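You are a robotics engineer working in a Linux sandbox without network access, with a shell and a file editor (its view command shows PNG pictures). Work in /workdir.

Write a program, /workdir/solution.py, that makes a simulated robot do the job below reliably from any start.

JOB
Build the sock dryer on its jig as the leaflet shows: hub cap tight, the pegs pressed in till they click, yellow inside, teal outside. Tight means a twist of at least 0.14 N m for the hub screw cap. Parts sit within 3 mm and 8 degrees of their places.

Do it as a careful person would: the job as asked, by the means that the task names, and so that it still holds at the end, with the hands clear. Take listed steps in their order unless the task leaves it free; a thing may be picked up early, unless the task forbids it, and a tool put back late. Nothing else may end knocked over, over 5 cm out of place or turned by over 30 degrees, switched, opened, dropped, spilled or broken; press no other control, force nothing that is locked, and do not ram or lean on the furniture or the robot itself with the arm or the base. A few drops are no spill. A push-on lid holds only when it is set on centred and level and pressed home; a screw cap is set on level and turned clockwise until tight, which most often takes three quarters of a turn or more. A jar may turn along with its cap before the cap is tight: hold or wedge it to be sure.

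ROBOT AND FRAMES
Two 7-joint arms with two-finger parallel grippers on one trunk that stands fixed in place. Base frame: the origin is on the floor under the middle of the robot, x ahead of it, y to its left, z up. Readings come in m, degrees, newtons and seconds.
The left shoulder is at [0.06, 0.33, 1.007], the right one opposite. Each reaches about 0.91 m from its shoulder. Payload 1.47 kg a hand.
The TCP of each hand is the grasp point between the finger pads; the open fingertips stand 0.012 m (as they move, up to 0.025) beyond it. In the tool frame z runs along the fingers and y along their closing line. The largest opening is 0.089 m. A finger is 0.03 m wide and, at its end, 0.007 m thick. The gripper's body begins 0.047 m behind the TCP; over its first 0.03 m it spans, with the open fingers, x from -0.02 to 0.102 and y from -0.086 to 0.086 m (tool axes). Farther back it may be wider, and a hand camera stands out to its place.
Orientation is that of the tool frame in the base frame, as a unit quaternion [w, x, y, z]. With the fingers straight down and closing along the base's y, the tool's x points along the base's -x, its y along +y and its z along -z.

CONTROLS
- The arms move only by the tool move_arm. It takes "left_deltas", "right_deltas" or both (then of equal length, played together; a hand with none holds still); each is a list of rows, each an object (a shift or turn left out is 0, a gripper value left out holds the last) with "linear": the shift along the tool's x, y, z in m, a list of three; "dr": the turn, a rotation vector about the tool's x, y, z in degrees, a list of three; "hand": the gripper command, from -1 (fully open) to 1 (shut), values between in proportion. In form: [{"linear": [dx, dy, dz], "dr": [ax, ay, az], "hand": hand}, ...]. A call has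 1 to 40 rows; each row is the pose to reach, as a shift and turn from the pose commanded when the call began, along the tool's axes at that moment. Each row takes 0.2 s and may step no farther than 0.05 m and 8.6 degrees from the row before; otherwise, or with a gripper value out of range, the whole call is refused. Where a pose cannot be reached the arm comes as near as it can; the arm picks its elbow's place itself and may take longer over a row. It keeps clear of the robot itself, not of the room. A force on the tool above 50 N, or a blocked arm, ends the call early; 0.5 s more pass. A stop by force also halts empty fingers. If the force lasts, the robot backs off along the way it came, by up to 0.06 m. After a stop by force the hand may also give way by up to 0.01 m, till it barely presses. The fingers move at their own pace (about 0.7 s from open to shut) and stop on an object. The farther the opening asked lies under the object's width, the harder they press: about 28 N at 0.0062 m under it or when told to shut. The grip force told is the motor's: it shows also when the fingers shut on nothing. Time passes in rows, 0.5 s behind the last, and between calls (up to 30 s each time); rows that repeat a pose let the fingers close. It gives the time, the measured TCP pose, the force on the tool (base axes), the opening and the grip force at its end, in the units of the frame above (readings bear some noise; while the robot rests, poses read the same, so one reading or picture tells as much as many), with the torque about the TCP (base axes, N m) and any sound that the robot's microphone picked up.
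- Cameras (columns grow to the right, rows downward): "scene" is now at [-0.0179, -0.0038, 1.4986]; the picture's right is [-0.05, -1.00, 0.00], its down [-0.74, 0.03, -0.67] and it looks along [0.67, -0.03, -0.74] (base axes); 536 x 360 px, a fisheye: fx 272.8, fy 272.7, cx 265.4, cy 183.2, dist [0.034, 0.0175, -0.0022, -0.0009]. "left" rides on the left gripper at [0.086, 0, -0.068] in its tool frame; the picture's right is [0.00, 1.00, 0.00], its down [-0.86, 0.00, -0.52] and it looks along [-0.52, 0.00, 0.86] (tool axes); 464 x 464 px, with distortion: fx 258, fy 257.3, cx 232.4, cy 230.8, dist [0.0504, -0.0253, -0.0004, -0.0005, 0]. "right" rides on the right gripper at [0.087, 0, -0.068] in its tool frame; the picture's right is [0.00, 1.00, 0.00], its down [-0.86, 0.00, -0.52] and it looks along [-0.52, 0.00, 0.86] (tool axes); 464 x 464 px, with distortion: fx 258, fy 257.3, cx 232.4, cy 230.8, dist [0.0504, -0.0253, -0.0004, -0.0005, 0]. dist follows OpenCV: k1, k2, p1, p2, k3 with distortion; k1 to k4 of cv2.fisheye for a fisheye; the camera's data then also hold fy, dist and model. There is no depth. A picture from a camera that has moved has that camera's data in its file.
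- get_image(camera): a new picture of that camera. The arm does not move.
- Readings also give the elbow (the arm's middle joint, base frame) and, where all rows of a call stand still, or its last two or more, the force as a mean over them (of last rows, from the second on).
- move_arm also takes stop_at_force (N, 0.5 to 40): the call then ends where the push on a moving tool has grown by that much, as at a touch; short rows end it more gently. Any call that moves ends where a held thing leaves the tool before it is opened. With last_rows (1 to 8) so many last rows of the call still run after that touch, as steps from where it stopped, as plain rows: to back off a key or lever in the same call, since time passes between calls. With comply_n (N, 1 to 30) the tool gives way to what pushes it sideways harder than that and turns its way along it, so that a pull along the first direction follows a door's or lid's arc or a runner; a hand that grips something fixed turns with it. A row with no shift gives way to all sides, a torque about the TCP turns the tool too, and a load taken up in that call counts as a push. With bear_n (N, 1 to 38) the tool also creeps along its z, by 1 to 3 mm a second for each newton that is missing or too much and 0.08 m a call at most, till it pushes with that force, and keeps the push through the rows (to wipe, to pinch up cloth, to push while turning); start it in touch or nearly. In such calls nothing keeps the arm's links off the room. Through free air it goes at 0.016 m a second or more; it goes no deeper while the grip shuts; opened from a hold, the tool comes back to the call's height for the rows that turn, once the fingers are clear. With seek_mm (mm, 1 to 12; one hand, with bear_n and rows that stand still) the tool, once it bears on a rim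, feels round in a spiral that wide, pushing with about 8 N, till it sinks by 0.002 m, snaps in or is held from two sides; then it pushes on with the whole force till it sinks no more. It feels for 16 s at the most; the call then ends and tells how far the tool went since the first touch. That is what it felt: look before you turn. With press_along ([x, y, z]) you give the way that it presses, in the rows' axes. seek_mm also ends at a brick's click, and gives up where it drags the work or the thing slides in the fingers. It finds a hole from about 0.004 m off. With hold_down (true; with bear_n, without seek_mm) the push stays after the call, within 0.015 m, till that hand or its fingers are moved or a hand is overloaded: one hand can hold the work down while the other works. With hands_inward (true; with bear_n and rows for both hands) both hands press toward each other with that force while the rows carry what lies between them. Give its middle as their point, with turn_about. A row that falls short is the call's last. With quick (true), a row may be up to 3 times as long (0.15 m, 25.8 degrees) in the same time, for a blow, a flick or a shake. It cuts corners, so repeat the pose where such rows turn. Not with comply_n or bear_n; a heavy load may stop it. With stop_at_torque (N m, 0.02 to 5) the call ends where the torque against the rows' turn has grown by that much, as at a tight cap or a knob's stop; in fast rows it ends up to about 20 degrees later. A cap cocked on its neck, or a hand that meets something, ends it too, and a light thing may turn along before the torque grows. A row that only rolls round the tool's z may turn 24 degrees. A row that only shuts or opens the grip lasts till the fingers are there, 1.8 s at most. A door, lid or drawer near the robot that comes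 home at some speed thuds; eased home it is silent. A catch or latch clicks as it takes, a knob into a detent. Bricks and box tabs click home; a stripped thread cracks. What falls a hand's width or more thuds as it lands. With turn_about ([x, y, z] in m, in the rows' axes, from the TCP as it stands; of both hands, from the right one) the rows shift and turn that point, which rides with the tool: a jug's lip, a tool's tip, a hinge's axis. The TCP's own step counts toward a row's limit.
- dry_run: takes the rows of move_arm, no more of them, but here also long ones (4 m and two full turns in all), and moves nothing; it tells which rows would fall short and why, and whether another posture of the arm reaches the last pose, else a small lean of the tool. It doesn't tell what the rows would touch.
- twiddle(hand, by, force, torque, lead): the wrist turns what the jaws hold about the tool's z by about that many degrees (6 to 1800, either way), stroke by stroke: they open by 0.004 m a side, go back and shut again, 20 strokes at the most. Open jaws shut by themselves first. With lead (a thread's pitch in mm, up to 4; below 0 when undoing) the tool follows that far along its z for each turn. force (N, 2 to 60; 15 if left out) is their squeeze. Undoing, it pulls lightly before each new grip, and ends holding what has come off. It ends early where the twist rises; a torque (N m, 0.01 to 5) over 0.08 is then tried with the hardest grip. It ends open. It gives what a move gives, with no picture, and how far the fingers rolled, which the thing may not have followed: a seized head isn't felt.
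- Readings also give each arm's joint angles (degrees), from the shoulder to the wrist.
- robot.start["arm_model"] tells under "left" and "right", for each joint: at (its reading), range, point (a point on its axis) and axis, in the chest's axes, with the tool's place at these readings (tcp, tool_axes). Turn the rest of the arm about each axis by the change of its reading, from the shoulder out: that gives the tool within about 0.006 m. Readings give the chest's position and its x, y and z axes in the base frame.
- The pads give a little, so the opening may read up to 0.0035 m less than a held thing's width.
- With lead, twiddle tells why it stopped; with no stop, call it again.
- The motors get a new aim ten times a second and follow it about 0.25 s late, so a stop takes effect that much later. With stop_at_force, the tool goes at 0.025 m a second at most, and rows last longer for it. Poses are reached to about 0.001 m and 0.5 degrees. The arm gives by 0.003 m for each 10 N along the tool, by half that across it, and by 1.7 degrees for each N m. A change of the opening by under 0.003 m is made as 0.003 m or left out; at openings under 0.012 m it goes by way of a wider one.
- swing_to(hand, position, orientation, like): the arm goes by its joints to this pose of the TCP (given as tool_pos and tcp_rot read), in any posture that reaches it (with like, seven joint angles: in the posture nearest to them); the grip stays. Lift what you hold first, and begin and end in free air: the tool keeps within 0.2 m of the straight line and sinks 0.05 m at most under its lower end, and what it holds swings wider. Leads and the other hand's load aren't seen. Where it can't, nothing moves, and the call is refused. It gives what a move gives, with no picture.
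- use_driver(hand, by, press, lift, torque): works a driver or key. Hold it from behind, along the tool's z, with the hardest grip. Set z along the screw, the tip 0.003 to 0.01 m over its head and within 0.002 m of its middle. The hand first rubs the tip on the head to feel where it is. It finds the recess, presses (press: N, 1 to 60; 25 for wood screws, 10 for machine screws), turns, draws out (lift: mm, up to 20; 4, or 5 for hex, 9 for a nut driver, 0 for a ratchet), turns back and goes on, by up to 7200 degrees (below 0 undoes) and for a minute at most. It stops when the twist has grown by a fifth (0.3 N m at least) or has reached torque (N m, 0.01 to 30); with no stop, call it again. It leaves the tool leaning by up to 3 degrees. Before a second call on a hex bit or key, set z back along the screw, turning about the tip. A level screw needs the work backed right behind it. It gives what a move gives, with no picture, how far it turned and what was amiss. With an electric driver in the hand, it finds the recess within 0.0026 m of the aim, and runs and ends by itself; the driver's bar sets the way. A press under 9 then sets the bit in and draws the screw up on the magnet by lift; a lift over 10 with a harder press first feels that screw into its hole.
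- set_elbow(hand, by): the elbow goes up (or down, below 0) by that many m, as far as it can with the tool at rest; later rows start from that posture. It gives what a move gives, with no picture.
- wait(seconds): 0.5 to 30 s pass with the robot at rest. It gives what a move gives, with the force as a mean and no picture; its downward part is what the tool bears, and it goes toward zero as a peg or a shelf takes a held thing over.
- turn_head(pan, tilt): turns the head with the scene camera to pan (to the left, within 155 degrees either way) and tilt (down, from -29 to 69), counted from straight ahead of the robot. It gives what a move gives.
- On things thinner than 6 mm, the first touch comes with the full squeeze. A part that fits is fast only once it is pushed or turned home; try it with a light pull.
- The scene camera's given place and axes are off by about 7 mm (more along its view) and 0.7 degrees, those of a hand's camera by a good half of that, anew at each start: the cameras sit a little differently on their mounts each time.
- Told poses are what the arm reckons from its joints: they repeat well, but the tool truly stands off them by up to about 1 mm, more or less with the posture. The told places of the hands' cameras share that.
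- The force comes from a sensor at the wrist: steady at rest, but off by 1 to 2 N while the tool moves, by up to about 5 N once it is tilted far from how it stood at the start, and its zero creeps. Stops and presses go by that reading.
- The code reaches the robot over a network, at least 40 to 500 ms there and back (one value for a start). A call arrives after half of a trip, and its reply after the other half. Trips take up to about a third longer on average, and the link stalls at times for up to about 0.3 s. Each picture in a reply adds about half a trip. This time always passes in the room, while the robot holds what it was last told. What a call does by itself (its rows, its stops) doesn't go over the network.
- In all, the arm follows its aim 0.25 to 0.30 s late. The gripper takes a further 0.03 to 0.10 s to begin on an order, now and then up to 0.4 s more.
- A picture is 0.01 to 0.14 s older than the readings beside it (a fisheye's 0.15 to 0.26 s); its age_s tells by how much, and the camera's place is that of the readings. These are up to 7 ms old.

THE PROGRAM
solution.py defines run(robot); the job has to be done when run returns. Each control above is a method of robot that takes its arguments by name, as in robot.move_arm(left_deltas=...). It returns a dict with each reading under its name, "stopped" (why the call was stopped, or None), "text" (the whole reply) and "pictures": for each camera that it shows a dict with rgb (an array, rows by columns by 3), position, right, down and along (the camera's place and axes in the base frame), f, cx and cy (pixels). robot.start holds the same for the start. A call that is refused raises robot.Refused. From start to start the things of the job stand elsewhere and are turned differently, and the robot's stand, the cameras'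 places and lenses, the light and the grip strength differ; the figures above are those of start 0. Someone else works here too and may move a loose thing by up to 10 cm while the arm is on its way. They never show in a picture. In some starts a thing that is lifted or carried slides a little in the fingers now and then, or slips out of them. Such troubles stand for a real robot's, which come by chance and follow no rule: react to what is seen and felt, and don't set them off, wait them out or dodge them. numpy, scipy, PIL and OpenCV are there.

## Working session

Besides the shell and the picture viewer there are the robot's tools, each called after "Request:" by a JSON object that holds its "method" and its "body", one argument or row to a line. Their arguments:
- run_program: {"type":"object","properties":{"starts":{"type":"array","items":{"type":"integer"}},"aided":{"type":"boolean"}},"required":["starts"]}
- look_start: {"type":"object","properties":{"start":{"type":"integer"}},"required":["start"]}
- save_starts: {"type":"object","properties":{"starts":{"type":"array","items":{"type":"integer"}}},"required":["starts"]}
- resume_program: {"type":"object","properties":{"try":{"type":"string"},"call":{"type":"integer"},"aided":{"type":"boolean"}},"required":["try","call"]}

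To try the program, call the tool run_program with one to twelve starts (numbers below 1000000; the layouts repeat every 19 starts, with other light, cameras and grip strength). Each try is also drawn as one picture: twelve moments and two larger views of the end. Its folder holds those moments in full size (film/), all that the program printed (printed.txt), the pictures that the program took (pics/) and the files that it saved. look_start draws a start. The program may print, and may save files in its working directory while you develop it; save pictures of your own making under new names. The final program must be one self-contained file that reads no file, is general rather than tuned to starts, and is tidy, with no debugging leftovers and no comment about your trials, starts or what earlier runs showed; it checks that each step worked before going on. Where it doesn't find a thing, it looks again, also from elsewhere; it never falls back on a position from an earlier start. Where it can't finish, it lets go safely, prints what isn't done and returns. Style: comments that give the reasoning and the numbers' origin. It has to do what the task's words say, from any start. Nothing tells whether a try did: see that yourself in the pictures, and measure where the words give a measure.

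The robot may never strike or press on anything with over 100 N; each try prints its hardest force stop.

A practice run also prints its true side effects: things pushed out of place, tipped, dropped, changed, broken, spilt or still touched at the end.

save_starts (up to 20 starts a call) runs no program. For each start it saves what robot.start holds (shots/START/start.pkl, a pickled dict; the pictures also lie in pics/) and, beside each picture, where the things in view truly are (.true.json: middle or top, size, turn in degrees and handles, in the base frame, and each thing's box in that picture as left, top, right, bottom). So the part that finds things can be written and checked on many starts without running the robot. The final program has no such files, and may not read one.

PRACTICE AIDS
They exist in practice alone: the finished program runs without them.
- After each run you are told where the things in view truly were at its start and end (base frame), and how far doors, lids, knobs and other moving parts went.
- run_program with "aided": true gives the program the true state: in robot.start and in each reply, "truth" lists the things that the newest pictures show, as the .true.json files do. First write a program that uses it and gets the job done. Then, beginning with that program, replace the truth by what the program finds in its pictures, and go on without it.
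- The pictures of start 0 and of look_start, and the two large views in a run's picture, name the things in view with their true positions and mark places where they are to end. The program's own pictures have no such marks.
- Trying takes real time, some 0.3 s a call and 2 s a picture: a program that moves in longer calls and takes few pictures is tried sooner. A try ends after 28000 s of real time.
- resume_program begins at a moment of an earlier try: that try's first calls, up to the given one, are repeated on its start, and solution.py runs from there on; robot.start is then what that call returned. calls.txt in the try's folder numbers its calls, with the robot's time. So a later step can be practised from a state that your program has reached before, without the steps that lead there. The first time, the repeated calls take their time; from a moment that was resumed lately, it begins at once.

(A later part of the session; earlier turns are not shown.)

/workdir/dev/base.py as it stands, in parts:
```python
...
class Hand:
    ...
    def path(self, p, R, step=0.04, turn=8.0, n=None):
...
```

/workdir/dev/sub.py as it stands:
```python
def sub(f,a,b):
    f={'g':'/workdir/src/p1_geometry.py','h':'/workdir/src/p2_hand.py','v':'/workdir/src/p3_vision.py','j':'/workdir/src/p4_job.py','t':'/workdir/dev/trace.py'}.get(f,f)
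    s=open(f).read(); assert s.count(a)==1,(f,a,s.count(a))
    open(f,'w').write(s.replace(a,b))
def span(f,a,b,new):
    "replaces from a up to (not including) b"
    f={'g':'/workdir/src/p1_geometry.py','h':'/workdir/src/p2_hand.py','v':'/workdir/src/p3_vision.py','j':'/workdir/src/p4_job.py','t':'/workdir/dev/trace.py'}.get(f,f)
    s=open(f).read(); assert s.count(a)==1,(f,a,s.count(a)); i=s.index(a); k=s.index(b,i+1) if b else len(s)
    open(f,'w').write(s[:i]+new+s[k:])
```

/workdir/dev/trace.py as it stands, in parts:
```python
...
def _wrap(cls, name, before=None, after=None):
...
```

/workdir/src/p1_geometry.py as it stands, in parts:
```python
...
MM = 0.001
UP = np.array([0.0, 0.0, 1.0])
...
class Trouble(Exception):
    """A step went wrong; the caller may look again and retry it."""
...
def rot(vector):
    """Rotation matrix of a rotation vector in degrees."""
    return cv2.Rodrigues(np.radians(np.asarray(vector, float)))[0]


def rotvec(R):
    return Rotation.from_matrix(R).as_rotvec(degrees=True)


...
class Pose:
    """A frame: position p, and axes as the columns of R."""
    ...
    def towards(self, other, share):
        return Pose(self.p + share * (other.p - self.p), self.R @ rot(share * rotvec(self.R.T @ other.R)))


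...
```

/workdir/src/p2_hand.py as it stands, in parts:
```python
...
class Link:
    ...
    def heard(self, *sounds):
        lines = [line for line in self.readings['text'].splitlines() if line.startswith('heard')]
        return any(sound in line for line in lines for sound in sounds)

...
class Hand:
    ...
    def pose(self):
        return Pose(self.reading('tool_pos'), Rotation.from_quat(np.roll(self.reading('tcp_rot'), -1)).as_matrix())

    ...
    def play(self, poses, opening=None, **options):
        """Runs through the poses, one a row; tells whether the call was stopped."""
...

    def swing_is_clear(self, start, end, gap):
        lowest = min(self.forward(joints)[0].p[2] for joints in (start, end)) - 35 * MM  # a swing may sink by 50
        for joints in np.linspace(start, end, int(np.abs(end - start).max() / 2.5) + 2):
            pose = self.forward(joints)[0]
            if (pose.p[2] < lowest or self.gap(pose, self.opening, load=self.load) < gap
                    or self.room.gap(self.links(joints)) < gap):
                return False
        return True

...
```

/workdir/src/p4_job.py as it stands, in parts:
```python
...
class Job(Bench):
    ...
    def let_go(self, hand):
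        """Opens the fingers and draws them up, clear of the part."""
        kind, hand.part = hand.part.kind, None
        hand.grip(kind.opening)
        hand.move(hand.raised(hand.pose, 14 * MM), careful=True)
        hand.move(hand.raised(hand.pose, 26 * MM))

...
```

```bash
cd /workdir && sed -n 330,610p src/p4_job.py; cat dev/trace.py dev/resume.py dev/build.sh dev/off.py dev/sub.py dev/tr.sh dev/tc.sh
```

```text
    def fingertips(self, part):
        """Poses in which the shut fingers' lowest edge rests on top of a part, the easiest first."""
        hull, found = gripper_hull(0)[:, :3], []
        for hand in self.workers:
            azimuth = hand.azimuth(part.middle)
            if part.kind is ARM:  # on the bar, either side of the middle socket
                spots = part.pose([[38 * MM, 0, BAR_TOP], [98 * MM, 0, BAR_TOP]])
            else:
                spots = [part.pose.p + CAP_HEIGHT * UP - 9 * MM * heading(angle)
                         for angle in (azimuth, bearing(self.hub.p - part.middle))]
            for spot, askew, lean, spin in itertools.product(spots, (0, -15, 15, -30, 30, -50, 50),
                                                             (0, 12, 24, 35, 45, 55), range(-90, 91, 30)):
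                R = tool(azimuth + askew, lean) @ rot(spin * UP)
                heights = hull @ R[2]
                pose = Pose(spot - R @ hull[heights < heights.min() + 0.1 * MM].mean(0), R)
                found.append((hand.effort(pose, 0, [part], rise=0) + abs(askew) / 100, hand, pose))
        return [(hand, pose) for effort, hand, pose in sorted(found, key=lambda way: way[0]) if effort < np.inf]

    def shift(self, kind):
        """Slides a part that cannot be taken where it lies, by the way that gains the most."""
        parts, options = [part for part in self.parts if part.kind is kind], []
        for part in parts:
            now = self.awkwardness(part, part.pose)
            for angle, distance in itertools.product(range(0, 360, 10), np.array([20, 40, 65, 90, 130, 180]) * MM):
                way = distance * heading(angle)
                after = self.awkwardness(part, part.pose + way) + 0.1 * distance
                # Where no way gains anything, the next best one still changes what there is to choose from.
                options.append((after > now - 5 * MM, now, after, part, way))
        fingertips = functools.cache(self.fingertips)
        for *_, part, way in sorted(options, key=lambda option: option[:3]):
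            for hand, start in fingertips(part) if self.slides(part, part.pose + way) else []:
                ends = [hand.raised(pose, 25 * MM) for pose in (start, start + way)]
                if (hand.fits(between(start, start + way, 15 * MM, 1) + ends, 0, [part], gap=3 * MM)
                        and all(hand.posture(pose) is not None for pose in ends)):
                    return self.slide(self.use(hand), part, start, way)
        raise Trouble(f'no {kind.name} lies where it can be taken' if parts else f'no {kind.name} is in sight')

    def slide(self, hand, part, start, way):
        """Presses on a part with some 3 N and draws it along: the fingers grip it better than the table does."""
        hand.grip(0)
        before = part.middle
        if not self.measure(hand, part, start):
            return
        # Pressed behind its middle, a narrow arm does not tip over.
        start = start + (part.middle - before - 2.5 * MM * way / length(way))
        hand.travel(hand.raised(start, 25 * MM))
        hand.move(hand.raised(start, 6 * MM), careful=True)
        if hand.touch(start, 6 * MM) > -4 * MM:
            hand.play([hand.pose + -2 * MM * UP])
            hand.line(hand.aim + way, 5 * MM, stop_at_force=10)
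        hand.move(hand.raised(hand.pose, 25 * MM))
        self.find_again(hand, part, part.pose + way)

    def find_again(self, hand, part, pose):
        """Looks from above for a part that should now lie about at a pose."""
        self.move_part(part, pose)
        view_pose = hand.viewpoint(part.middle, 0.26, hand.azimuth(part.middle), 30)
        if view_pose is not None:
            hand.travel(view_pose)
            for _, found in self.spot_parts(hand.look()):
                nearest = min(self.parts, key=lambda known: length(known.middle - found.middle))
                if nearest is part and found.kind is part.kind:
                    return self.move_part(part, found.pose)
        raise Trouble(f'the {part.kind.name} did not follow the fingers')

    # ------------------------------------------------------------------------------ fitting

    def fit_one(self, kind):
        """Fits one more part of a kind, or makes one ready for that."""
        plan = self.plan(kind)
        if plan is None:
            return self.shift(kind)
        hand, slot = plan.hand, plan.slot
        if not self.take(hand, plan.part, plan.held):
            return
        self.lift(hand)
        turn = level([0, 0, 0], plan.turn)
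        {ARM: self.seat_arm, CAP: self.set_cap}.get(kind, self.press_peg)(hand, slot, turn)
        self.open[kind].remove(slot)
        self.troubles = 0
        self.room.put((kind, slot), *kind.solids(self.seat(kind, slot)))

    def bring(self, hand, seat, points):
        """Carries the part to where the points are in sight, near its seat; gives the view from there."""
        hand.travel(hand.vantage(seat * hand.held.inverse, points))
        view = hand.look()
        self.check_hold(hand, view)
        return hand.past_load(view)

    def hub_shift(self, hand, seat):
        """How far the hub is from its mean place for this hand, as it has play and the arm has errors."""
        view = self.bring(hand, seat, self.hub(HUB_EDGES[:, :3]))
        match = fit_pose([view], 'white', HUB_EDGES, self.hub, (2, 2, 0.8, 0, 0, 0.2))
        if match.score < 0.5:
            raise Trouble('the hub is not seen well')
        return match.value.p - self.hub.p

    def lower(self, hand, pose, height, limit):
        """Brings the tool exactly over a pose and sets the part down; tells whether it found its hole or pin."""
        if not hand.fits([pose], hand.opening, [(CAP, 0)], gap=0):
            raise Trouble(f'the {hand.part.kind.name} is held so that it cannot be fitted')
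        hand.travel(hand.raised(pose, height + 12 * MM))
        hand.move(pose + height * UP, careful=True)
        return hand.feel(pose, limit)

    def seat_arm(self, hand, slot, turn):
        seat = self.seat(ARM, slot)
        seat = seat + self.hub_shift(hand, seat)
        pose = seat * hand.held.inverse
        self.lower(hand, pose, ARM_HEIGHT + 3 * MM, 2 * MM)
        if hand.pose.p[2] > pose.p[2] + 4 * MM:
            raise Trouble('the arm does not go down on its pin')
        self.let_go(hand)
        match = fit_pose([hand.look()], 'white', ARM_EDGES, seat, (1.5, 1.5, 1.5, 0, 1, 2))
        # The hub has 3 mm of play; an arm that is not on its pin stands at least 6 mm higher.
        if match.score < 0.6 or np.any(np.abs(match.value.p - seat.p) > np.array([5, 5, 3]) * MM):
            raise Trouble('the arm does not lie in its slot')

    def set_cap(self, hand, slot, turn):
        seat = self.seat(CAP, slot) * turn
        seat = seat + self.hub_shift(hand, seat)
        # On top of the post it would stand 4 mm higher.
        if not self.lower(hand, seat * hand.held.inverse, 9 * MM, 2.5 * MM):
            raise Trouble('the cap does not go onto its post')
        self.let_go(hand)

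    def press_peg(self, hand, slot, turn):
        kind, line = hand.part.kind, self.seat(ARM, slot)
        socket = arc(SOCKETS[kind is TEAL] / MM, 15, 10)[:, :3]
        view = self.bring(hand, on_socket(line, kind) * turn, line(np.vstack([socket] * 12 + [BAR_EDGES[:, :3]])))
        arm = self.fit_seated_arm(view, slot)
        pose = on_socket(arm, kind) * turn * hand.held.inverse
        if not self.lower(hand, pose, STUD_LENGTH + 6 * MM, STUD_LENGTH - 1 * MM):
            raise Trouble(f'the {kind.name} does not find its socket')
        snapped = hand.press(pose)
        # The arm can still swing on its pin: while the push eases, the peg brings it onto its line.
        pose = Pose(np.r_[pose.p[:2], hand.pose.p[2]], pose.R)
        hand.play([line * arm.inverse * pose if snapped else pose] * 2)
        # Should the click have gone unheard, a light pull tells that the peg is fast.
        if not snapped and not hand.line(pose + 12 * MM * UP, 2 * MM, stop_at_force=4):
            raise Trouble(f'the {kind.name} did not click')
        self.let_go(hand)

    def fit_seated_arm(self, view, slot):
        """The pose of an arm in the hub, which lets it swing by 6 degrees."""
        line = self.seat(ARM, slot)
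        pegs = [self.seat(kind, slot)(kind.skin[:, :3]) for kind in (YELLOW, TEAL) if slot not in self.open[kind]]
        view = view.hiding(pegs + [self.hub(CAP.skin[:, :3])])
        guess = search(view, 'white', BAR_EDGES, line, (3, 9, 6), (1, 1, 1))
        start = np.r_[np.zeros(5), wrap(guess.yaw - line.yaw)]
        start[:2] = line.inverse(guess.p)[:2] / MM
        match = fit([view], 'white', lambda x: [placed(ARM_EDGES, view.pose.inverse * line * offset(x))],
                    (2, 1.5, 0.8, 0, 0, 3), (3, 2, 1.5), start)
        if match.score < 0.5 or match.seen < 0.15:
            raise Trouble('the arm in the hub is not seen well')
        return line * offset(match.value)

    # ------------------------------------------------------------------------------ the cap

    def tighten(self):
        """Turns the cap down in strokes with the hand that needs to lean least."""
        def at(hand, cap, angle, lean):  # the fingertips keep 3 mm over the flange, or they would turn it back
            return pinch(cap + 5 * MM * UP, hand.azimuth(cap) + angle, lean, CAP.width)

        cap = self.seat(CAP, 0).p
        ways = [(lean - sweep / 2, hand, lean, sweep) for hand in self.workers for lean in range(0, 46, 3)
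                for sweep in (54, 39, 24) if all(hand.effort(at(hand, cap, angle, lean), CAP.opening, [(CAP, 0)]) < np.inf
                                                 for angle in (-sweep, 0, sweep))]
        if not ways:
            raise Trouble('no hand can turn the cap')
        _, hand, lean, sweep = min(ways, key=lambda way: way[0])
        self.use(hand).grip(CAP.opening)
        turned = 0
        while turned < 6 * 360:  # it takes about three turns
            hand.travel(hand.vantage(at(hand, cap, 0, lean), cap + CAP_EDGES[:, :3]))
            match = fit_pose([hand.look()], 'teal', CAP_EDGES, level(cap), (2, 2, 3, 0, 0, 0), (6, 4, 2, 1.5))
            if match.score < 0.6:
                raise Trouble('the cap is not on its post')
            cap, angle = match.value.p, 0
            hand.travel(hand.raised(at(hand, cap, 0, lean), 30 * MM))
            hand.move(at(hand, cap, 0, lean), careful=True)
            for _ in range(360 // (2 * sweep)):
                hand.play([at(hand, cap, step, lean) for step in np.linspace(angle, sweep, 17)[1:]])
                hand.grip(0)
                if abs(hand.opening - CAP.width) > 2.5 * MM:
                    raise Trouble('the fingers missed the cap')
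                rest = hand.reading('ft_torque')[2]
                stopped = hand.play([at(hand, cap, step, lean) for step in np.arange(sweep - 3, -sweep - 1, -3)],
                                    stop_at_torque=0.12)
                angle = wrap(hand.pose.yaw - hand.azimuth(cap)) if stopped else -sweep
                for _ in range(12 if stopped else 0):
                    angle -= 1.5
                    hand.play([at(hand, cap, angle, lean)])
                    self.tight = hand.reading('ft_torque')[2] - rest > 0.19
                    if self.tight:
                        hand.play([hand.pose])
                        break
                turned += sweep - angle
                hand.grip(CAP.opening)
                if self.tight:
                    break
            hand.move(hand.raised(hand.aim, 30 * MM))
            if self.tight:
                return self.room.put((CAP, 0), *CAP.solids(self.hub))
        raise Trouble('the cap does not get tight')

    # ------------------------------------------------------------------------------ the whole

    def put_back(self, hand):
        """Puts the part in the fingers down where it came from."""
        kind, pose = hand.part.kind, hand.part.pose * hand.held.inverse
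        hand.travel(hand.raised(pose, 32 * MM))
        hand.move(pose + 20 * MM * UP, careful=True)
        if not hand.feel(pose, 6 * MM) and kind in (YELLOW, TEAL):
            raise Trouble(f'the {kind.name} does not go back into the rack')
        self.let_go(hand)

    def recover(self):
        """After a trouble, frees the hands and looks at everything afresh."""
        for hand in self.workers:
            hand.aim = hand.pose
            if hand.part is not None and hand.opening < hand.part.kind.width - 2.5 * MM:
                hand.part = None
            if hand.part is None and hand.reading('grip_force') > 5:
                hand.grip(hand.opening + 12 * MM)
            if hand.gap(hand.pose, hand.opening, load=hand.load) < 20 * MM:
                hand.move(hand.raised(hand.pose, 30 * MM), careful=True)
            if hand.part is not None:
                self.put_back(hand)
        self.survey()

    def persist(self, step, done):
        """Repeats a step until it is done, with a fresh look after each trouble."""
        muddled = False
        for _ in range(60):
            try:
                if muddled:
                    self.recover()
                    muddled = False
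                if done():
                    return
                step()
            except Trouble as trouble:
                self.troubles += 1
                if self.troubles > 5:
                    raise
                print(f'Looking again, as {trouble}.')
                muddled = True
        raise Trouble('it makes no headway')

    def prepare(self):
        self.set_up()
        self.survey()

    def build(self):
        self.prepare()
        for kind in (ARM, CAP, YELLOW, TEAL):
            self.persist(lambda: self.fit_one(kind), lambda: not self.open[kind])
            if kind is CAP:
                self.persist(self.tighten, lambda: self.tight)


def on_socket(arm, kind):
    """The pose of a peg that is home in its socket of an arm."""
    return arm * Pose([SOCKETS[kind is TEAL], 0, SOCKET_TOP + PEG_LENGTH - STUD_LENGTH])


def run(robot):
    job = Job(robot)
    try:
        job.build()
    except Trouble as trouble:
        print(f'Giving up, as {trouble}.')
        return
    for hand in job.hands:
        job.park(hand)


# ======== development trace (not part of the final program)
import pickle, time, traceback
np.set_printoptions(precision=1, suppress=True, linewidth=200)
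_LOG = []; _T = open('trace.txt', 'w'); _JOB = []; _N = [0]; _LAST = [0]
def _t(*a): print('#%d' % _N[0], *a, file=_T, flush=True)
def _P(p): return '%s/%.1f' % (p.p * 1000, p.yaw)
_call, _picture = Link.call, Link.picture
def call(self, control, **kw):
    _N[0] += 1
    try: r = _call(self, control, **kw)
    except Trouble:
        if control == 'swing_to': _t('REFUSED', np.array(kw['position']) * 1000, np.array(kw['like']), 'from', np.array(self.readings[kw['hand'] + '_joint angles']))
        raise
    _LAST[0] = _N[0]
    if control == 'wait': return r
    side = kw.get('hand') or ('left' if 'left_deltas' in kw else 'right')
    extra = [l[:110] for l in r['text'].split('\n') if not l.startswith(('left_', 'right_', 'chest', 'head', 'time', 'left joints', 'right joints', 'stops so'))]
    opts = {k: v for k, v in kw.items() if k.startswith(('stop', 'bear', 'seek'))}
    rows = kw.get(side + '_deltas', [])
    _t('    ', control[:5], side[0], len(rows), opts or '', np.array(r[side + '_tool_pos']) * 1000, 'F', np.array(r[side + '_contact_force']), 'Tz', r[side + '_ft_torque'][2], 'w', r[side + '_opening'], extra or '')
    return r
def picture(self, camera):
    _N[0] += 1
    reply = self.robot.get_image(camera=camera); p = reply['pictures'][camera]
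    h = [h for h in getattr(_JOB[0], 'hands', []) if h.side == camera] if _JOB else []
    info = dict(self.readings, pictures=None, side=camera, arm_model=None, truth=reply.get('truth'))
    if h and hasattr(h[0], 'camera'): info['camera'] = (h[0].camera.p, h[0].camera.R)
    if h: info.update(mount=(h[0].mount.p, h[0].mount.R), white=h[0].white, held=h[0].part and (h[0].part.kind.name, h[0].held.p, h[0].held.R), hub=_JOB[0].hub and (_JOB[0].hub.p, _JOB[0].hub.R))
    with open('log.pks', 'ab') as f: pickle.dump((str(_N[0]), p, info), f)
    _t('  picture', camera)
    return p
Link.call, Link.picture = call, picture
def _wrap(cls, name, before=None, after=None):
    f = getattr(cls, name)
    def g(*a, **k):
        if before: _t(name, before(*a, **k))
        try: r = f(*a, **k)
        except Trouble as e:
            _t(name, 'TROUBLE', e); raise
        if after: _t(name, '->', after(r, *a, **k))
        return r
    setattr(cls, name, g)
def _lean(p): return round(float(np.degrees(np.arctan2(p.R[2, 0], -p.R[2, 2]))))
_wrap(Bench, 'calibrate', after=lambda r, s, h: (h.side, r is not None, h.mount.p * 1000, np.round(rotvec(h.mount.R) * 10), _P(s.hub)))
_wrap(Bench, 'survey', after=lambda r, s: ' '.join('%s%s' % (p.kind.name[0], _P(p.pose) if p.kind in (ARM, CAP) else '') for p in s.parts))
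_wrap(Job, 'plan', after=lambda r, s, k: r and (k.name, r.hand.side, _P(r.part.pose), 'slot %.0f' % wrap(s.hub.yaw + 60 * r.slot), 'yaw %.0f' % (r.part.pose * r.held.inverse).yaw, 'lean', _lean(r.part.pose * r.held.inverse), r.turn))
_wrap(Job, 'measure', after=lambda r, s, h, p, pose: (r, _P(p.pose)))
_wrap(Job, 'hub_shift', after=lambda r, *a: r * 1000)
_wrap(Hand, 'touch', after=lambda r, h, p, *a: '%.1f' % (r * 1000))
_wrap(Job, 'put_back', after=lambda *a: '')
_wrap(Job, 'fit_seated_arm', after=lambda r, s, v, slot: _P(s.seat(ARM, slot).inverse * r))
_wrap(Hand, 'press', after=lambda r, h, p: (r, 'dz %.1f' % ((h.pose.p - p.p)[2] * 1000), h.force))
_wrap(Job, 'slide', before=lambda s, h, p, st, w: (_P(p.pose), w * 1000, 'tilt %.0f yaw %.0f' % (np.degrees(np.arccos(-st.R[2, 2])), st.yaw)), after=lambda r, s, h, p, *a: _P(p.pose))
def _freeze(x):
    if isinstance(x, Pose): return ('@pose', x.p, x.R)
    if isinstance(x, Kind): return ('@kind', x.name)
    if isinstance(x, Part): return ('@part', id(x), _freeze(vars(x)))
    if isinstance(x, Hand): return ('@hand', x.side)
    if isinstance(x, dict): return ('@dict', [(_freeze(k), _freeze(v)) for k, v in x.items()])
    if isinstance(x, (list, tuple, set)): return ('@' + type(x).__name__, [_freeze(v) for v in x])
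    return x
def _thaw(x, job, parts={}):
    if not isinstance(x, tuple): return x
    if x[0] == '@pose': return Pose(*x[1:])
    if x[0] == '@kind': return next(k for k in (ARM, CAP, YELLOW, TEAL) if k.name == x[1])
    if x[0] == '@part':
        if x[1] not in parts: parts[x[1]] = Part.__new__(Part); vars(parts[x[1]]).update(_thaw(x[2], job))
        return parts[x[1]]
    if x[0] == '@hand': return next(h for h in job.hands if h.side == x[1])
    if x[0] == '@dict': return {_thaw(k, job): _thaw(v, job) for k, v in x[1]}
    return dict(list=list, tuple=tuple, set=set)[x[0][1:]](_thaw(v, job) for v in x[1])
def _save(s, *a):
    state = _freeze([{k: v for k, v in vars(s).items() if k not in ('link', 'room', 'hands', 'dice')}, vars(s.room)]
                    + [{k: getattr(h, k) for k in ('aim', 'part', 'held', 'camera', 'mount', 'white')} for h in s.hands])
    with open('states.pks', 'ab') as f: pickle.dump((_LAST[0], state), f)
    return 'STATE %d %s t=%.0f' % (_LAST[0], a[0].name if a else '', s.link.readings['time_s'])
def _restore(s, state):
    for obj, d in zip([s, s.room] + s.hands, _thaw(state, s)): vars(obj).update(d)
    s.troubles = 0
_wrap(Job, 'fit_one', before=_save); _wrap(Job, 'tighten', before=_save, after=lambda *a: '')
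_hold = Job.check_hold
def check_hold(s, h, v):
    b = h.held; _hold(s, h, v); d = b.inverse * h.held; _t('hold', d.p * 1000, rotvec(d.R))
Job.check_hold = check_hold
_fit = fit
def fit(views, colour, model, spread, reaches, start=0):
    m = _fit(views, colour, model, spread, reaches, start)
    if not any(f.name in ('spot_parts', 'calibrate', 'check_hold') for f in traceback.extract_stack()): _t('  fit', m.value, '%.2f %.2f' % (m.score, m.seen))
    return m
_init = Job.__init__
def init(s, robot): _JOB[:] = [s]; _init(s, robot)
Job.__init__ = init
# resume.py RUN CALL [extra dev files]: builds solution.py with the state saved at that call of that run
import sys,pickle,base64,zlib,subprocess
run,call=sys.argv[1],int(sys.argv[2]); state=None
with open('/workdir/runs/%s/states.pks'%run,'rb') as f:
    while True:
        try: n,s=pickle.load(f)
        except EOFError: break
        if n==call: state=s
open('/tmp/res.py','w').write('''
import base64, zlib
def _resumed(s): _restore(s, pickle.loads(zlib.decompress(base64.b64decode(%r)))); _N[0] = _LAST[0] = %d
Job.prepare = _resumed
'''%(base64.b64encode(zlib.compress(pickle.dumps(state))),call))
assert state
subprocess.run(['dev/build.sh','dev/trace.py','/tmp/res.py']+sys.argv[3:],cwd='/workdir')
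#!/bin/sh
# build.sh [dev files...] : concatenates the sources (and any development files) into solution.py
cd /workdir
python3 - "$@" <<'PY'
import sys
parts=[open('src/%s.py'%n).read().strip('\n') for n in ('p1_geometry','p3_vision','p2_hand','p4_job')]
open('solution.py','w').write('\n\n\n'.join(parts)+'\n'+''.join(open(f).read() for f in sys.argv[1:]))
PY
python3 -m py_compile solution.py && rm -rf __pycache__
# offline job from a saved state: job(run, call); moves teleport and are checked for clearance
import pickle, time, sys, os
os.chdir('/tmp')
for _f in ('p1_geometry','p3_vision','p2_hand','p4_job'): exec(open('/workdir/src/%s.py'%_f).read())
np.set_printoptions(precision=1, suppress=True, linewidth=200)
_src=open('/workdir/dev/trace.py').read(); exec(_src[_src.index('def _thaw'):_src.index('def _save')])
def P(p): return '%s/%.0f' % (p.p[:2] * 1000, p.yaw)
class Fake:
    class Refused(Exception): pass
    def __init__(s,n): s.start=pickle.load(open('/workdir/shots/%d/start.pkl'%n,'rb'))
    def get_image(s,camera): return s.start
def states(run):
    out={}
    with open('/workdir/runs/%s/states.pks'%run,'rb') as f:
        while True:
            try: n,s=pickle.load(f)
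            except EOFError: return out
            out[n]=s
def job(run,call=None):
    j=Job(Fake(int(run.split('start')[1])%19)); S=states(run); s=S[call or max(S)]
    for obj,d in zip([j,j.room]+j.hands,_thaw(s,j,{}) if 0 else _thaw(s,j)): vars(obj).update(d)
    return j
def sub(f,a,b):
    f={'g':'/workdir/src/p1_geometry.py','h':'/workdir/src/p2_hand.py','v':'/workdir/src/p3_vision.py','j':'/workdir/src/p4_job.py','t':'/workdir/dev/trace.py'}.get(f,f)
    s=open(f).read(); assert s.count(a)==1,(f,a,s.count(a))
    open(f,'w').write(s.replace(a,b))
def span(f,a,b,new):
    "replaces from a up to (not including) b"
    f={'g':'/workdir/src/p1_geometry.py','h':'/workdir/src/p2_hand.py','v':'/workdir/src/p3_vision.py','j':'/workdir/src/p4_job.py','t':'/workdir/dev/trace.py'}.get(f,f)
    s=open(f).read(); assert s.count(a)==1,(f,a,s.count(a)); i=s.index(a); k=s.index(b,i+1) if b else len(s)
    open(f,'w').write(s[:i]+new+s[k:])
#!/bin/sh
# tr.sh RUN [from] [to]: the trace without calls and pictures
awk -v a=${2:-0} -v b=${3:-99999} '{n=substr($1,2)+0} n>=a && n<=b' /workdir/runs/$1/trace.txt | grep -v '^#[0-9]*      \|  picture ' | grep -v '(False, ' | cut -c1-150
#!/bin/sh
awk -v a=${2:-0} -v b=${3:-99999} '{n=substr($1,2)+0} n>=a && n<=b' /workdir/runs/$1/trace.txt | sed "s/{'stop_at_force': \([0-9]*\)}/s\1/; s/the force on the tool changed.*//" | cut -c1-190
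```

```bash
cd /workdir && ls runs | tail -12; cat dev/e15.py; dev/tc.sh $(ls runs | grep ^029) 594 660 | grep -v picture | tail -42
```

```text
025_start0
026_start0
027_start0
028_start57
028_start58
028_start59
028_start60
028_start61
028_start62
028_start63
028_start64
029_start59

_V = [0, 1, 0, 1]
def press(self, pose):
    v = _V.pop(0); t = self.link.readings['time_s']
    def rd(s): print('  ', s, 'off', (self.pose.p - pose.p) * 1000, rotvec(self.pose.R @ pose.R.T), 'aim', (self.aim.p - pose.p) * 1000, rotvec(self.aim.R @ pose.R.T), 'F', self.force, '%.1fs' % (self.link.readings['time_s'] - t), [l[:150] for l in self.link.readings['text'].split('\n') if not l.startswith(('left', 'right', 'chest', 'head', 'time', 'stops so'))])
    print('lean', _lean(pose), v)
    if v == 0:
        for step in range(6):
            here = self.pose
            back = Pose(0.7 * (pose.p - here.p) * [1, 1, 0], rot(0.7 * rotvec(pose.R @ here.R.T)))
            self.play([Pose(self.aim.p + back.p - 3 * MM * UP, back.R @ self.aim.R)])
            if self.link.heard('snap'): return True
        rd('steps')
    for force in (20, 26, 32):
        self.play([self.aim] * 10, bear_n=force, press_along=(self.aim.R.T @ -UP).tolist()); rd('bear %d' % force); self.aim = self.pose
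        if self.link.heard('snap'): return True
    raise SystemExit
Hand.press = press
#611 fit_seated_arm -> [ 0.1 -0.5  0.2]/0.5
#612      move_ r 3  [833.2 101.1 911.2] F [0.4 0.3 0.1] Tz 0.02 w 0.0118 
#613      move_ r 3 s6 [833.4 101.  898.6] F [0.3 0.4 0.2] Tz 0.0 w 0.0118 
#614      move_ r 11 s4 [833.5 101.2 891.3] F [0.2 0.6 0.7] Tz -0.04 w 0.0118 ['stopped in row 8 (right hand): 
#615      move_ r 7 s4 [833.3 101.2 891.2] F [0.  0.4 1.4] Tz -0.01 w 0.0118 ['stopped in row 5 (right hand): 
#615 touch -> 8.1
#616      move_ r 1  [833.4 101.2 891.2] F [-0.8  0.   3.6] Tz -0.01 w 0.0118 
#617      move_ r 1  [833.6 101.2 890.9] F [-0.1  0.   5.6] Tz 0.0 w 0.0118 
#618      move_ r 1  [833.4 101.1 890.2] F [-1.1 -0.3  7.4] Tz -0.01 w 0.0118 
#619      move_ r 1  [833.7 101.7 889.9] F [-1.7 -0.6  8.9] Tz -0.01 w 0.0118 
#620      move_ r 1  [833.9 101.5 888.4] F [-0.1 -0.1 10.1] Tz -0.02 w 0.0118 
#621      move_ r 1  [833.9 101.6 888.3] F [-2.  -1.5 12.7] Tz -0.04 w 0.0118 
#622      move_ r 10 {'bear_n': 20} [834.2 101.8 887.1] F [-3.4 -1.7 19.7] Tz -0.01 w 0.0118 
#623      move_ r 10 {'bear_n': 26} [835.4 102.7 881.6] F [-0.8  0.5 22.2] Tz -0.03 w 0.0118 ['heard: snap']
#624      move_ r 2  [834.9 102.  881.7] F [ 4.4  3.6 21.6] Tz -0.01 w 0.0118 
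#625      move_ r 2  [830.8  99.2 864.3] F [ 0.7  1.1 11.6] Tz -0.07 w 0.0241 ['heard: snap']
#626      move_ r 1 s6 [828.2  98.1 862. ] F [ 1.2  1.3 11.8] Tz -0.05 w 0.0241 
#627      move_ r 4 s6 [829.7  98.3 864.7] F [0.3 0.7 1.4] Tz -0.04 w 0.0241 
#627 fit_one TROUBLE the right hand fell short
#628      move_ r 7 s6 [829.   98.5 894.3] F [0.4 0.7 0.3] Tz -0.04 w 0.0241 
#629      move_ r 2  [829.1  98.5 894.4] F [0.4 0.8 0.4] Tz -0.05 w 0.0888 
#630      swing r 0  [ 487.5 -187.5  949.2] F [0.1 0.7 0. ] Tz -0.04 w 0.0888 
#633      swing r 0  [ 687.3 -252.9  947.9] F [0.3 0.2 0.2] Tz 0.0 w 0.0888 
#636      swing r 0  [ 864.9 -183.5  949.4] F [-0.2  0.5  0.3] Tz -0.03 w 0.0888 
#639      swing r 0  [ 225.4 -615.7 1057.2] F [0.  0.2 0.1] Tz 0.01 w 0.0888 
#640      move_ l 2  [ 224.1  615.7 1056.9] F [-0.4  0.   0. ] Tz 0.02 w 0.0884 
#641      swing l 0  [470.  227.9 948.3] F [-0.4 -0.1  0.1] Tz 0.03 w 0.0884 
#644      swing l 0  [663.3 310.9 947.2] F [-0.3 -0.1 -0.1] Tz 0.03 w 0.0884 
#647      swing l 0  [846.2 254.7 947.8] F [-0.5 -0.2 -0.2] Tz 0.04 w 0.0884 
#649 survey -> t t t
#649 fit_one STATE 648 teal peg t=973
#649 plan -> ('teal peg', 'right', '[ 766.  -311.9  799.3]/-0.1', 'slot 30', 'yaw -0', 'lean', 57, 0)
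#650      swing l 0  [ 224.5  616.  1056.4] F [-0.6 -0.2 -0.3] Tz 0.04 w 0.0884 
#651      move_ r 2  [ 224.9 -615.9 1057.1] F [0.1 0.8 0.5] Tz 0.0 w 0.0241 
#652      swing r 0  [ 753.5 -311.9  849.6] F [0.3 0.3 0.4] Tz -0.03 w 0.0241 
#654   fit [-0.1 -0.3 -0.   0.   0.   0.9] 0.94 1.00
#654 measure -> (True, '[ 766.3 -312.2  799.2]/0.8')
#655      move_ r 1  [ 754.1 -311.9  835.7] F [0.1 0.9 0.6] Tz -0.09 w 0.0241 
#656      move_ r 7 s6 [ 753.8 -312.4  804.7] F [0.1 0.3 0.3] Tz -0.02 w 0.0241 
#657      move_ r 2  [ 753.8 -312.5  804.7] F [0.  0.6 0.5] Tz -0.06 w 0.0118 
#658      move_ r 6 s6 [ 753.6 -312.7  832.7] F [0.4 0.5 0.2] Tz -0.06 w 0.0118 
#660 hold [0. 0. 0.] [0. 0. 0.]
```

```bash
cd /workdir
python3 - <<'E'
import sys; sys.path.insert(0,'dev')
from sub import *
span('h','    def press(self, pose):','    def swing_is_clear','''    def bear(self, poses, force):
        """Runs through the poses while the robot sets their height so as to push down with a force."""
        return self.play(poses, bear_n=force, press_along=(self.aim.R.T @ -UP).tolist())

    def press(self, pose):
        """Pushes down towards a pose, harder and harder until a snap is heard; tells whether it was.

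        The push bends the arm aside and tilts the tool, so each step also takes out most of what the tool
        has strayed from its line.  That sets a peg upright, too, that has slid in the fingers."""
        first = self.pose
        for step, force in enumerate(range(5, 39, 3)):  # push fits take up to about 35 N
            here, line = self.pose, first.towards(pose, np.clip((step - 1) / 2, 0, 1))
            back = Pose(0.7 * (line.p - here.p) * [1, 1, 0], rot(0.7 * rotvec(pose.R @ here.R.T)))
            stopped = self.bear([Pose(self.aim.p + back.p, back.R @ self.aim.R)] * 5, force)
            if self.link.heard('snap', 'click'):
                return True
            if stopped or self.pose.p[2] < pose.p[2] - 8 * MM:  # the pads slide down the peg
                break
        return False

    def ease(self, pose):
        """Lets the push die away while the tool goes over a pose; the aim's height is then known again."""
        over = Pose(np.r_[pose.p[:2], self.aim.p[2]], pose.R)
        self.bear([self.aim.towards(over, 1 - 0.7 ** row) for row in range(1, 14)] + [over], 1)
        self.aim = Pose(np.r_[pose.p[:2], self.pose.p[2]], pose.R)

''')
span('j','        snapped = hand.press(pose)','    def fit_seated_arm','''        snapped = hand.press(pose)
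        # The arm can still swing on its pin: while the push eases, the peg brings it onto its line.
        hand.ease(line * arm.inverse * pose if snapped else pose)
        if not snapped:
            raise Trouble(f'the {kind.name} did not click')
        self.let_go(hand)

''')
sub('t',"_wrap(Job, 'slide',","_wrap(Hand, 'ease', after=lambda r, h, p: ((h.pose.p - p.p) * 1000, rotvec(h.pose.R @ p.R.T), h.force))\n_wrap(Job, 'slide',")
E
python3 dev/resume.py 028_start59 594
```

```text
(no output)
```

Request:
{"method": "resume_program", "body": {
  "try": "028_start59",
  "call": 594
}}

```text
start 59: the program ran to its end; ended at 1070 s after 126 calls; force stops 0; side effects: none; picture: runs/030_start59/film.png
truly, at the start (base frame, m): sock dryer arm middle [0.505, 0.311, 0.739], turned 87.0 degrees; sock dryer arm middle [0.603, 0.309, 0.739], turned 93.0 degrees; sock dryer arm middle [0.652, 0.323, 0.739], turned 101.0 degrees; sock dryer arm middle [0.721, 0.262, 0.739], turned 79.0 degrees; sock dryer arm middle [0.776, 0.325, 0.739], turned 85.0 degrees; sock dryer arm middle [0.871, 0.314, 0.739], turned 52.0 degrees; yellow sock peg middle [0.604, -0.228, 0.767], turned 0.0 degrees; teal sock peg middle [0.712, -0.228, 0.767], turned 0.0 degrees; yellow sock peg middle [0.604, -0.27, 0.767], turned 0.0 degrees; teal sock peg middle [0.712, -0.27, 0.767], turned 0.0 degrees; yellow sock peg middle [0.604, -0.312, 0.767], turned 0.0 degrees; teal sock peg middle [0.712, -0.312, 0.767], turned 0.0 degrees; yellow sock peg middle [0.658, -0.228, 0.767], turned 0.0 degrees; teal sock peg middle [0.766, -0.228, 0.767], turned 0.0 degrees; yellow sock peg middle [0.658, -0.27, 0.767], turned 0.0 degrees; teal sock peg middle [0.766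, -0.27, 0.767], turned 0.0 degrees
truly, at the end (base frame, m): sock dryer arm middle [0.71, -0.06, 0.817], turned -90.0 degrees; sock dryer arm middle [0.788, 0.075, 0.817], turned 30.0 degrees; sock dryer arm middle [0.788, -0.016, 0.817], turned -31.0 degrees; sock dryer arm middle [0.632, 0.074, 0.817], turned 151.0 degrees; sock dryer arm middle [0.709, 0.119, 0.817], turned 91.0 degrees; sock dryer arm middle [0.632, -0.016, 0.817], turned -150.0 degrees; yellow sock peg middle [0.79, 0.076, 0.849], turned 31.0 degrees; teal sock peg middle [0.845, 0.107, 0.846], turned 30.0 degrees; yellow sock peg middle [0.789, -0.017, 0.848], turned -31.0 degrees; teal sock peg middle [0.844, -0.049, 0.846], turned -32.0 degrees; yellow sock peg middle [0.63, -0.017, 0.846], turned 29.0 degrees; teal sock peg middle [0.575, -0.048, 0.846], turned 30.0 degrees; yellow sock peg middle [0.63, 0.075, 0.846], turned -30.0 degrees; teal sock peg middle [0.575, 0.106, 0.846], turned -29.0 degrees; yellow sock peg middle [0.71, -0.062, 0.846], turned 90.0 degrees; teal sock peg middle [0.709, -0.125, 0.846], turned 89.0 degrees
```

```bash
cd /workdir && grep -H 'press ->' runs/028_*/trace.txt | grep False | cut -c1-120; echo; dev/tr.sh 030_start59 | grep 'press\|ease\|touch\|TROUB'; dev/tc.sh 030_start59 614 632 | grep -v picture
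```

```text
runs/028_start59/trace.txt:#627 press -> (False, 'dz 3.1', array([-0.7,  0.1,  3.1]))

#615 touch -> 7.4
#623 press -> (True, 'dz -0.6', array([ 1.5,  1.3, 21.4]))
#624 ease -> (array([-0.4, -0.1,  0.1]), array([ 0.1, -0. ,  0.4]), array([1.1, 1.1, 1.4]))
#645 touch -> 6.8
#652 press -> (True, 'dz -0.6', array([-0.5, -1.3, 21. ]))
#653 ease -> (array([-0.4, -0.2, -0.7]), array([-0.1,  0.1, -0.5]), array([0.1, 0.8, 0.1]))
#675 touch -> 5.7
#680 press -> (True, 'dz -0.4', array([ 0.1,  1. , 13.4]))
#681 ease -> (array([-0.7, -0.5, -0.4]), array([-0.2,  0.2,  0.2]), array([-0.2,  0.6,  0.8]))
#704 touch -> 7.2
#712 press -> (True, 'dz -1.1', array([ 2. ,  1.5, 20.2]))
#713 ease -> (array([-0.6, -0.7, -1. ]), array([-0.1,  0.3, -0.5]), array([0.1, 0.7, 0.3]))
#614      move_ r 11 s4 [833.2 100.8 891.3] F [0.5 0.7 1. ] Tz -0.03 w 0.0118 ['stopped in row 8 (right hand): 
#615      move_ r 7 s4 [832.6 101.2 890.5] F [0.2 0.6 0.7] Tz -0.03 w 0.0118 ['stopped in row 5 (right hand): 
#615 touch -> 7.4
#616      move_ r 5 {'bear_n': 5} [833.1 101.5 890.6] F [-1.1 -0.1  4.7] Tz -0.04 w 0.0118 
#617      move_ r 5 {'bear_n': 8} [832.7 101.3 890.2] F [-0.7  0.1  7.3] Tz -0.04 w 0.0118 
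#618      move_ r 5 {'bear_n': 11} [833.  101.6 888.6] F [-1.6  0.3 10. ] Tz -0.02 w 0.0118 
#619      move_ r 5 {'bear_n': 14} [832.8 101.5 888.3] F [-1.9 -0.3 13.7] Tz 0.01 w 0.0118 
#620      move_ r 5 {'bear_n': 17} [833.5 101.3 887.9] F [-3.1 -0.8 16.5] Tz 0.01 w 0.0118 
#621      move_ r 5 {'bear_n': 20} [833.5 101.3 887.5] F [-2.2 -0.7 19. ] Tz -0.02 w 0.0118 
#622      move_ r 5 {'bear_n': 23} [833.7 101.8 886.9] F [-3.9 -1.3 22.2] Tz 0.0 w 0.0118 
#623      move_ r 5 {'bear_n': 26} [833.9 101.5 882.5] F [ 1.5  1.3 21.4] Tz -0.01 w 0.0118 ['heard: snap']
#623 press -> (True, 'dz -0.6', array([ 1.5,  1.3, 21.4]))
#624      move_ r 14 {'bear_n': 1} [832.5 100.5 883. ] F [1.1 1.1 1.4] Tz -0.04 w 0.0118 
#624 ease -> (array([-0.4, -0.1,  0.1]), array([ 0.1, -0. ,  0.4]), array([1.1, 1.1, 1.4]))
#625      move_ r 2  [832.4  99.8 883.4] F [0.2 0.9 0.4] Tz -0.07 w 0.0241 
#626      move_ r 3 s6 [831.4  99.  897.6] F [0.1 0.5 0.4] Tz -0.04 w 0.0241 
#627      move_ r 2  [830.7  98.8 923.6] F [0.8 0.6 0.1] Tz 0.0 w 0.0241 
#627 fit_one STATE 627 teal peg t=937
#627 plan -> ('teal peg', 'right', '[ 765.8 -312.4  799.5]/0.3', 'slot -90', 'yaw 0', 'lean', 3, 180)
#628      move_ r 4  [ 830.7   98.5 1012.7] F [0.1 0.4 0.1] Tz -0.03 w 0.0241 
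#629      swing r 0  [ 766.6 -311.1  841.1] F [0.2 0.5 0.6] Tz 0.0 w 0.0241 
#631   fit [-0.6 -0.3 -0.7  0.   0.   0.1] 0.98 1.00
#631 measure -> (True, '[ 765.8 -311.9  798.8]/0.4')
#632      move_ r 1  [ 765.8 -312.4  834.8] F [0.1 0.6 0.1] Tz 0.0 w 0.0241 
```

```bash
cd /workdir && dev/tr.sh 028_start59 0 600| grep 'press\|plan -> (.yel\|plan -> (.teal' | cut -c1-130; for s in 57 58 60 61 62 64; do echo $s $(grep 'press ->' runs/028_start$s/trace.txt | sed "s/.*dz \([-0-9.]*\).*/\1/"); done; ls runs/030_start59 runs/030_start59/film
```

```text
#348 plan -> ('yellow peg', 'right', '[ 603.7 -312.6  799.5]/-0.2', 'slot 90', 'yaw -0', 'lean', 48, 0)
#377 press -> (True, 'dz -0.9', array([ 0.4,  0.8, 17. ]))
#381 plan -> ('yellow peg', 'right', '[ 603.8 -270.4  799.5]/0.2', 'slot -30', 'yaw 0', 'lean', 45, 0)
#406 press -> (True, 'dz -0.3', array([1.8, 0.5, 8.7]))
#410 plan -> ('yellow peg', 'right', '[ 603.9 -228.1  799.5]/0.6', 'slot 30', 'yaw 1', 'lean', 36, 0)
#438 press -> (True, 'dz -0.4', array([ 0.7,  0.9, 16.7]))
#442 plan -> ('yellow peg', 'right', '[ 657.9 -312.5  799.7]/-0.3', 'slot -90', 'yaw -0', 'lean', 9, 180)
#466 press -> (True, 'dz -0.2', array([ 1. ,  0.7, 10.9]))
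#470 plan -> ('yellow peg', 'right', '[ 657.9 -270.5  799.6]/0.3', 'slot 150', 'yaw 0', 'lean', 6, 180)
#496 press -> (True, 'dz -0.3', array([-1.5, -1.2, 18.7]))
#500 plan -> ('yellow peg', 'right', '[ 657.9 -228.4  799.6]/-0.7', 'slot -150', 'yaw -1', 'lean', 0, 180)
#526 press -> (True, 'dz -0.5', array([-2.2,  0.2, 16.2]))
#530 plan -> ('teal peg', 'right', '[ 711.9 -312.   799.5]/-0.4', 'slot 90', 'yaw -0', 'lean', 60, 0)
#559 press -> (True, 'dz -0.6', array([ 0.2,  1.9, 14.2]))
#563 plan -> ('teal peg', 'right', '[ 711.9 -269.9  799.5]/2.8', 'slot -30', 'yaw 3', 'lean', 57, 0)
#590 press -> (True, 'dz -0.1', array([ 1.4,  1.2, 12.8]))
#594 plan -> ('teal peg', 'right', '[ 711.8 -229.4  799.5]/0.3', 'slot 30', 'yaw 0', 'lean', 57, 0)
57 -0.7 -0.8 -0.7 -0.4 0.9 -0.9 0.7 -0.4 -0.1 -0.2 2.0 -0.1
58 -0.1 0.1 -0.9 0.5 0.1 0.4 -0.1 0.3 -0.2 0.8 0.9 0.6
60 -1.1 -0.5 -1.0 -0.8 0.3 -0.5 0.2 0.9 -0.4 0.2 -0.9 -0.5
61 -0.5 -1.0 -0.2 -1.3 -0.9 -0.2 -0.5 -0.3 -0.4 -1.2 -0.0 -1.1
62 -1.2 -1.6 -1.9 -0.0 0.1 -1.2 0.2 -0.1 -0.4 -1.0 -0.5 -0.2
64 -0.1 -0.5 0.5 0.4 0.1 -0.2 0.8 0.3 -0.6 0.5 -0.3 -0.0
runs/030_start59:
calls.txt
film
film.png
log.pks
pics
printed.txt
solution.py
states.pks
trace.txt

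runs/030_start59/film:
00_886s.png
01_886s.png
02_934s.png
03_934s.png
04_934s.png
05_985s.png
06_985s.png
07_1037s.png
08_1037s.png
09_1037s.png
10_1070s.png
11_1070s.png
```

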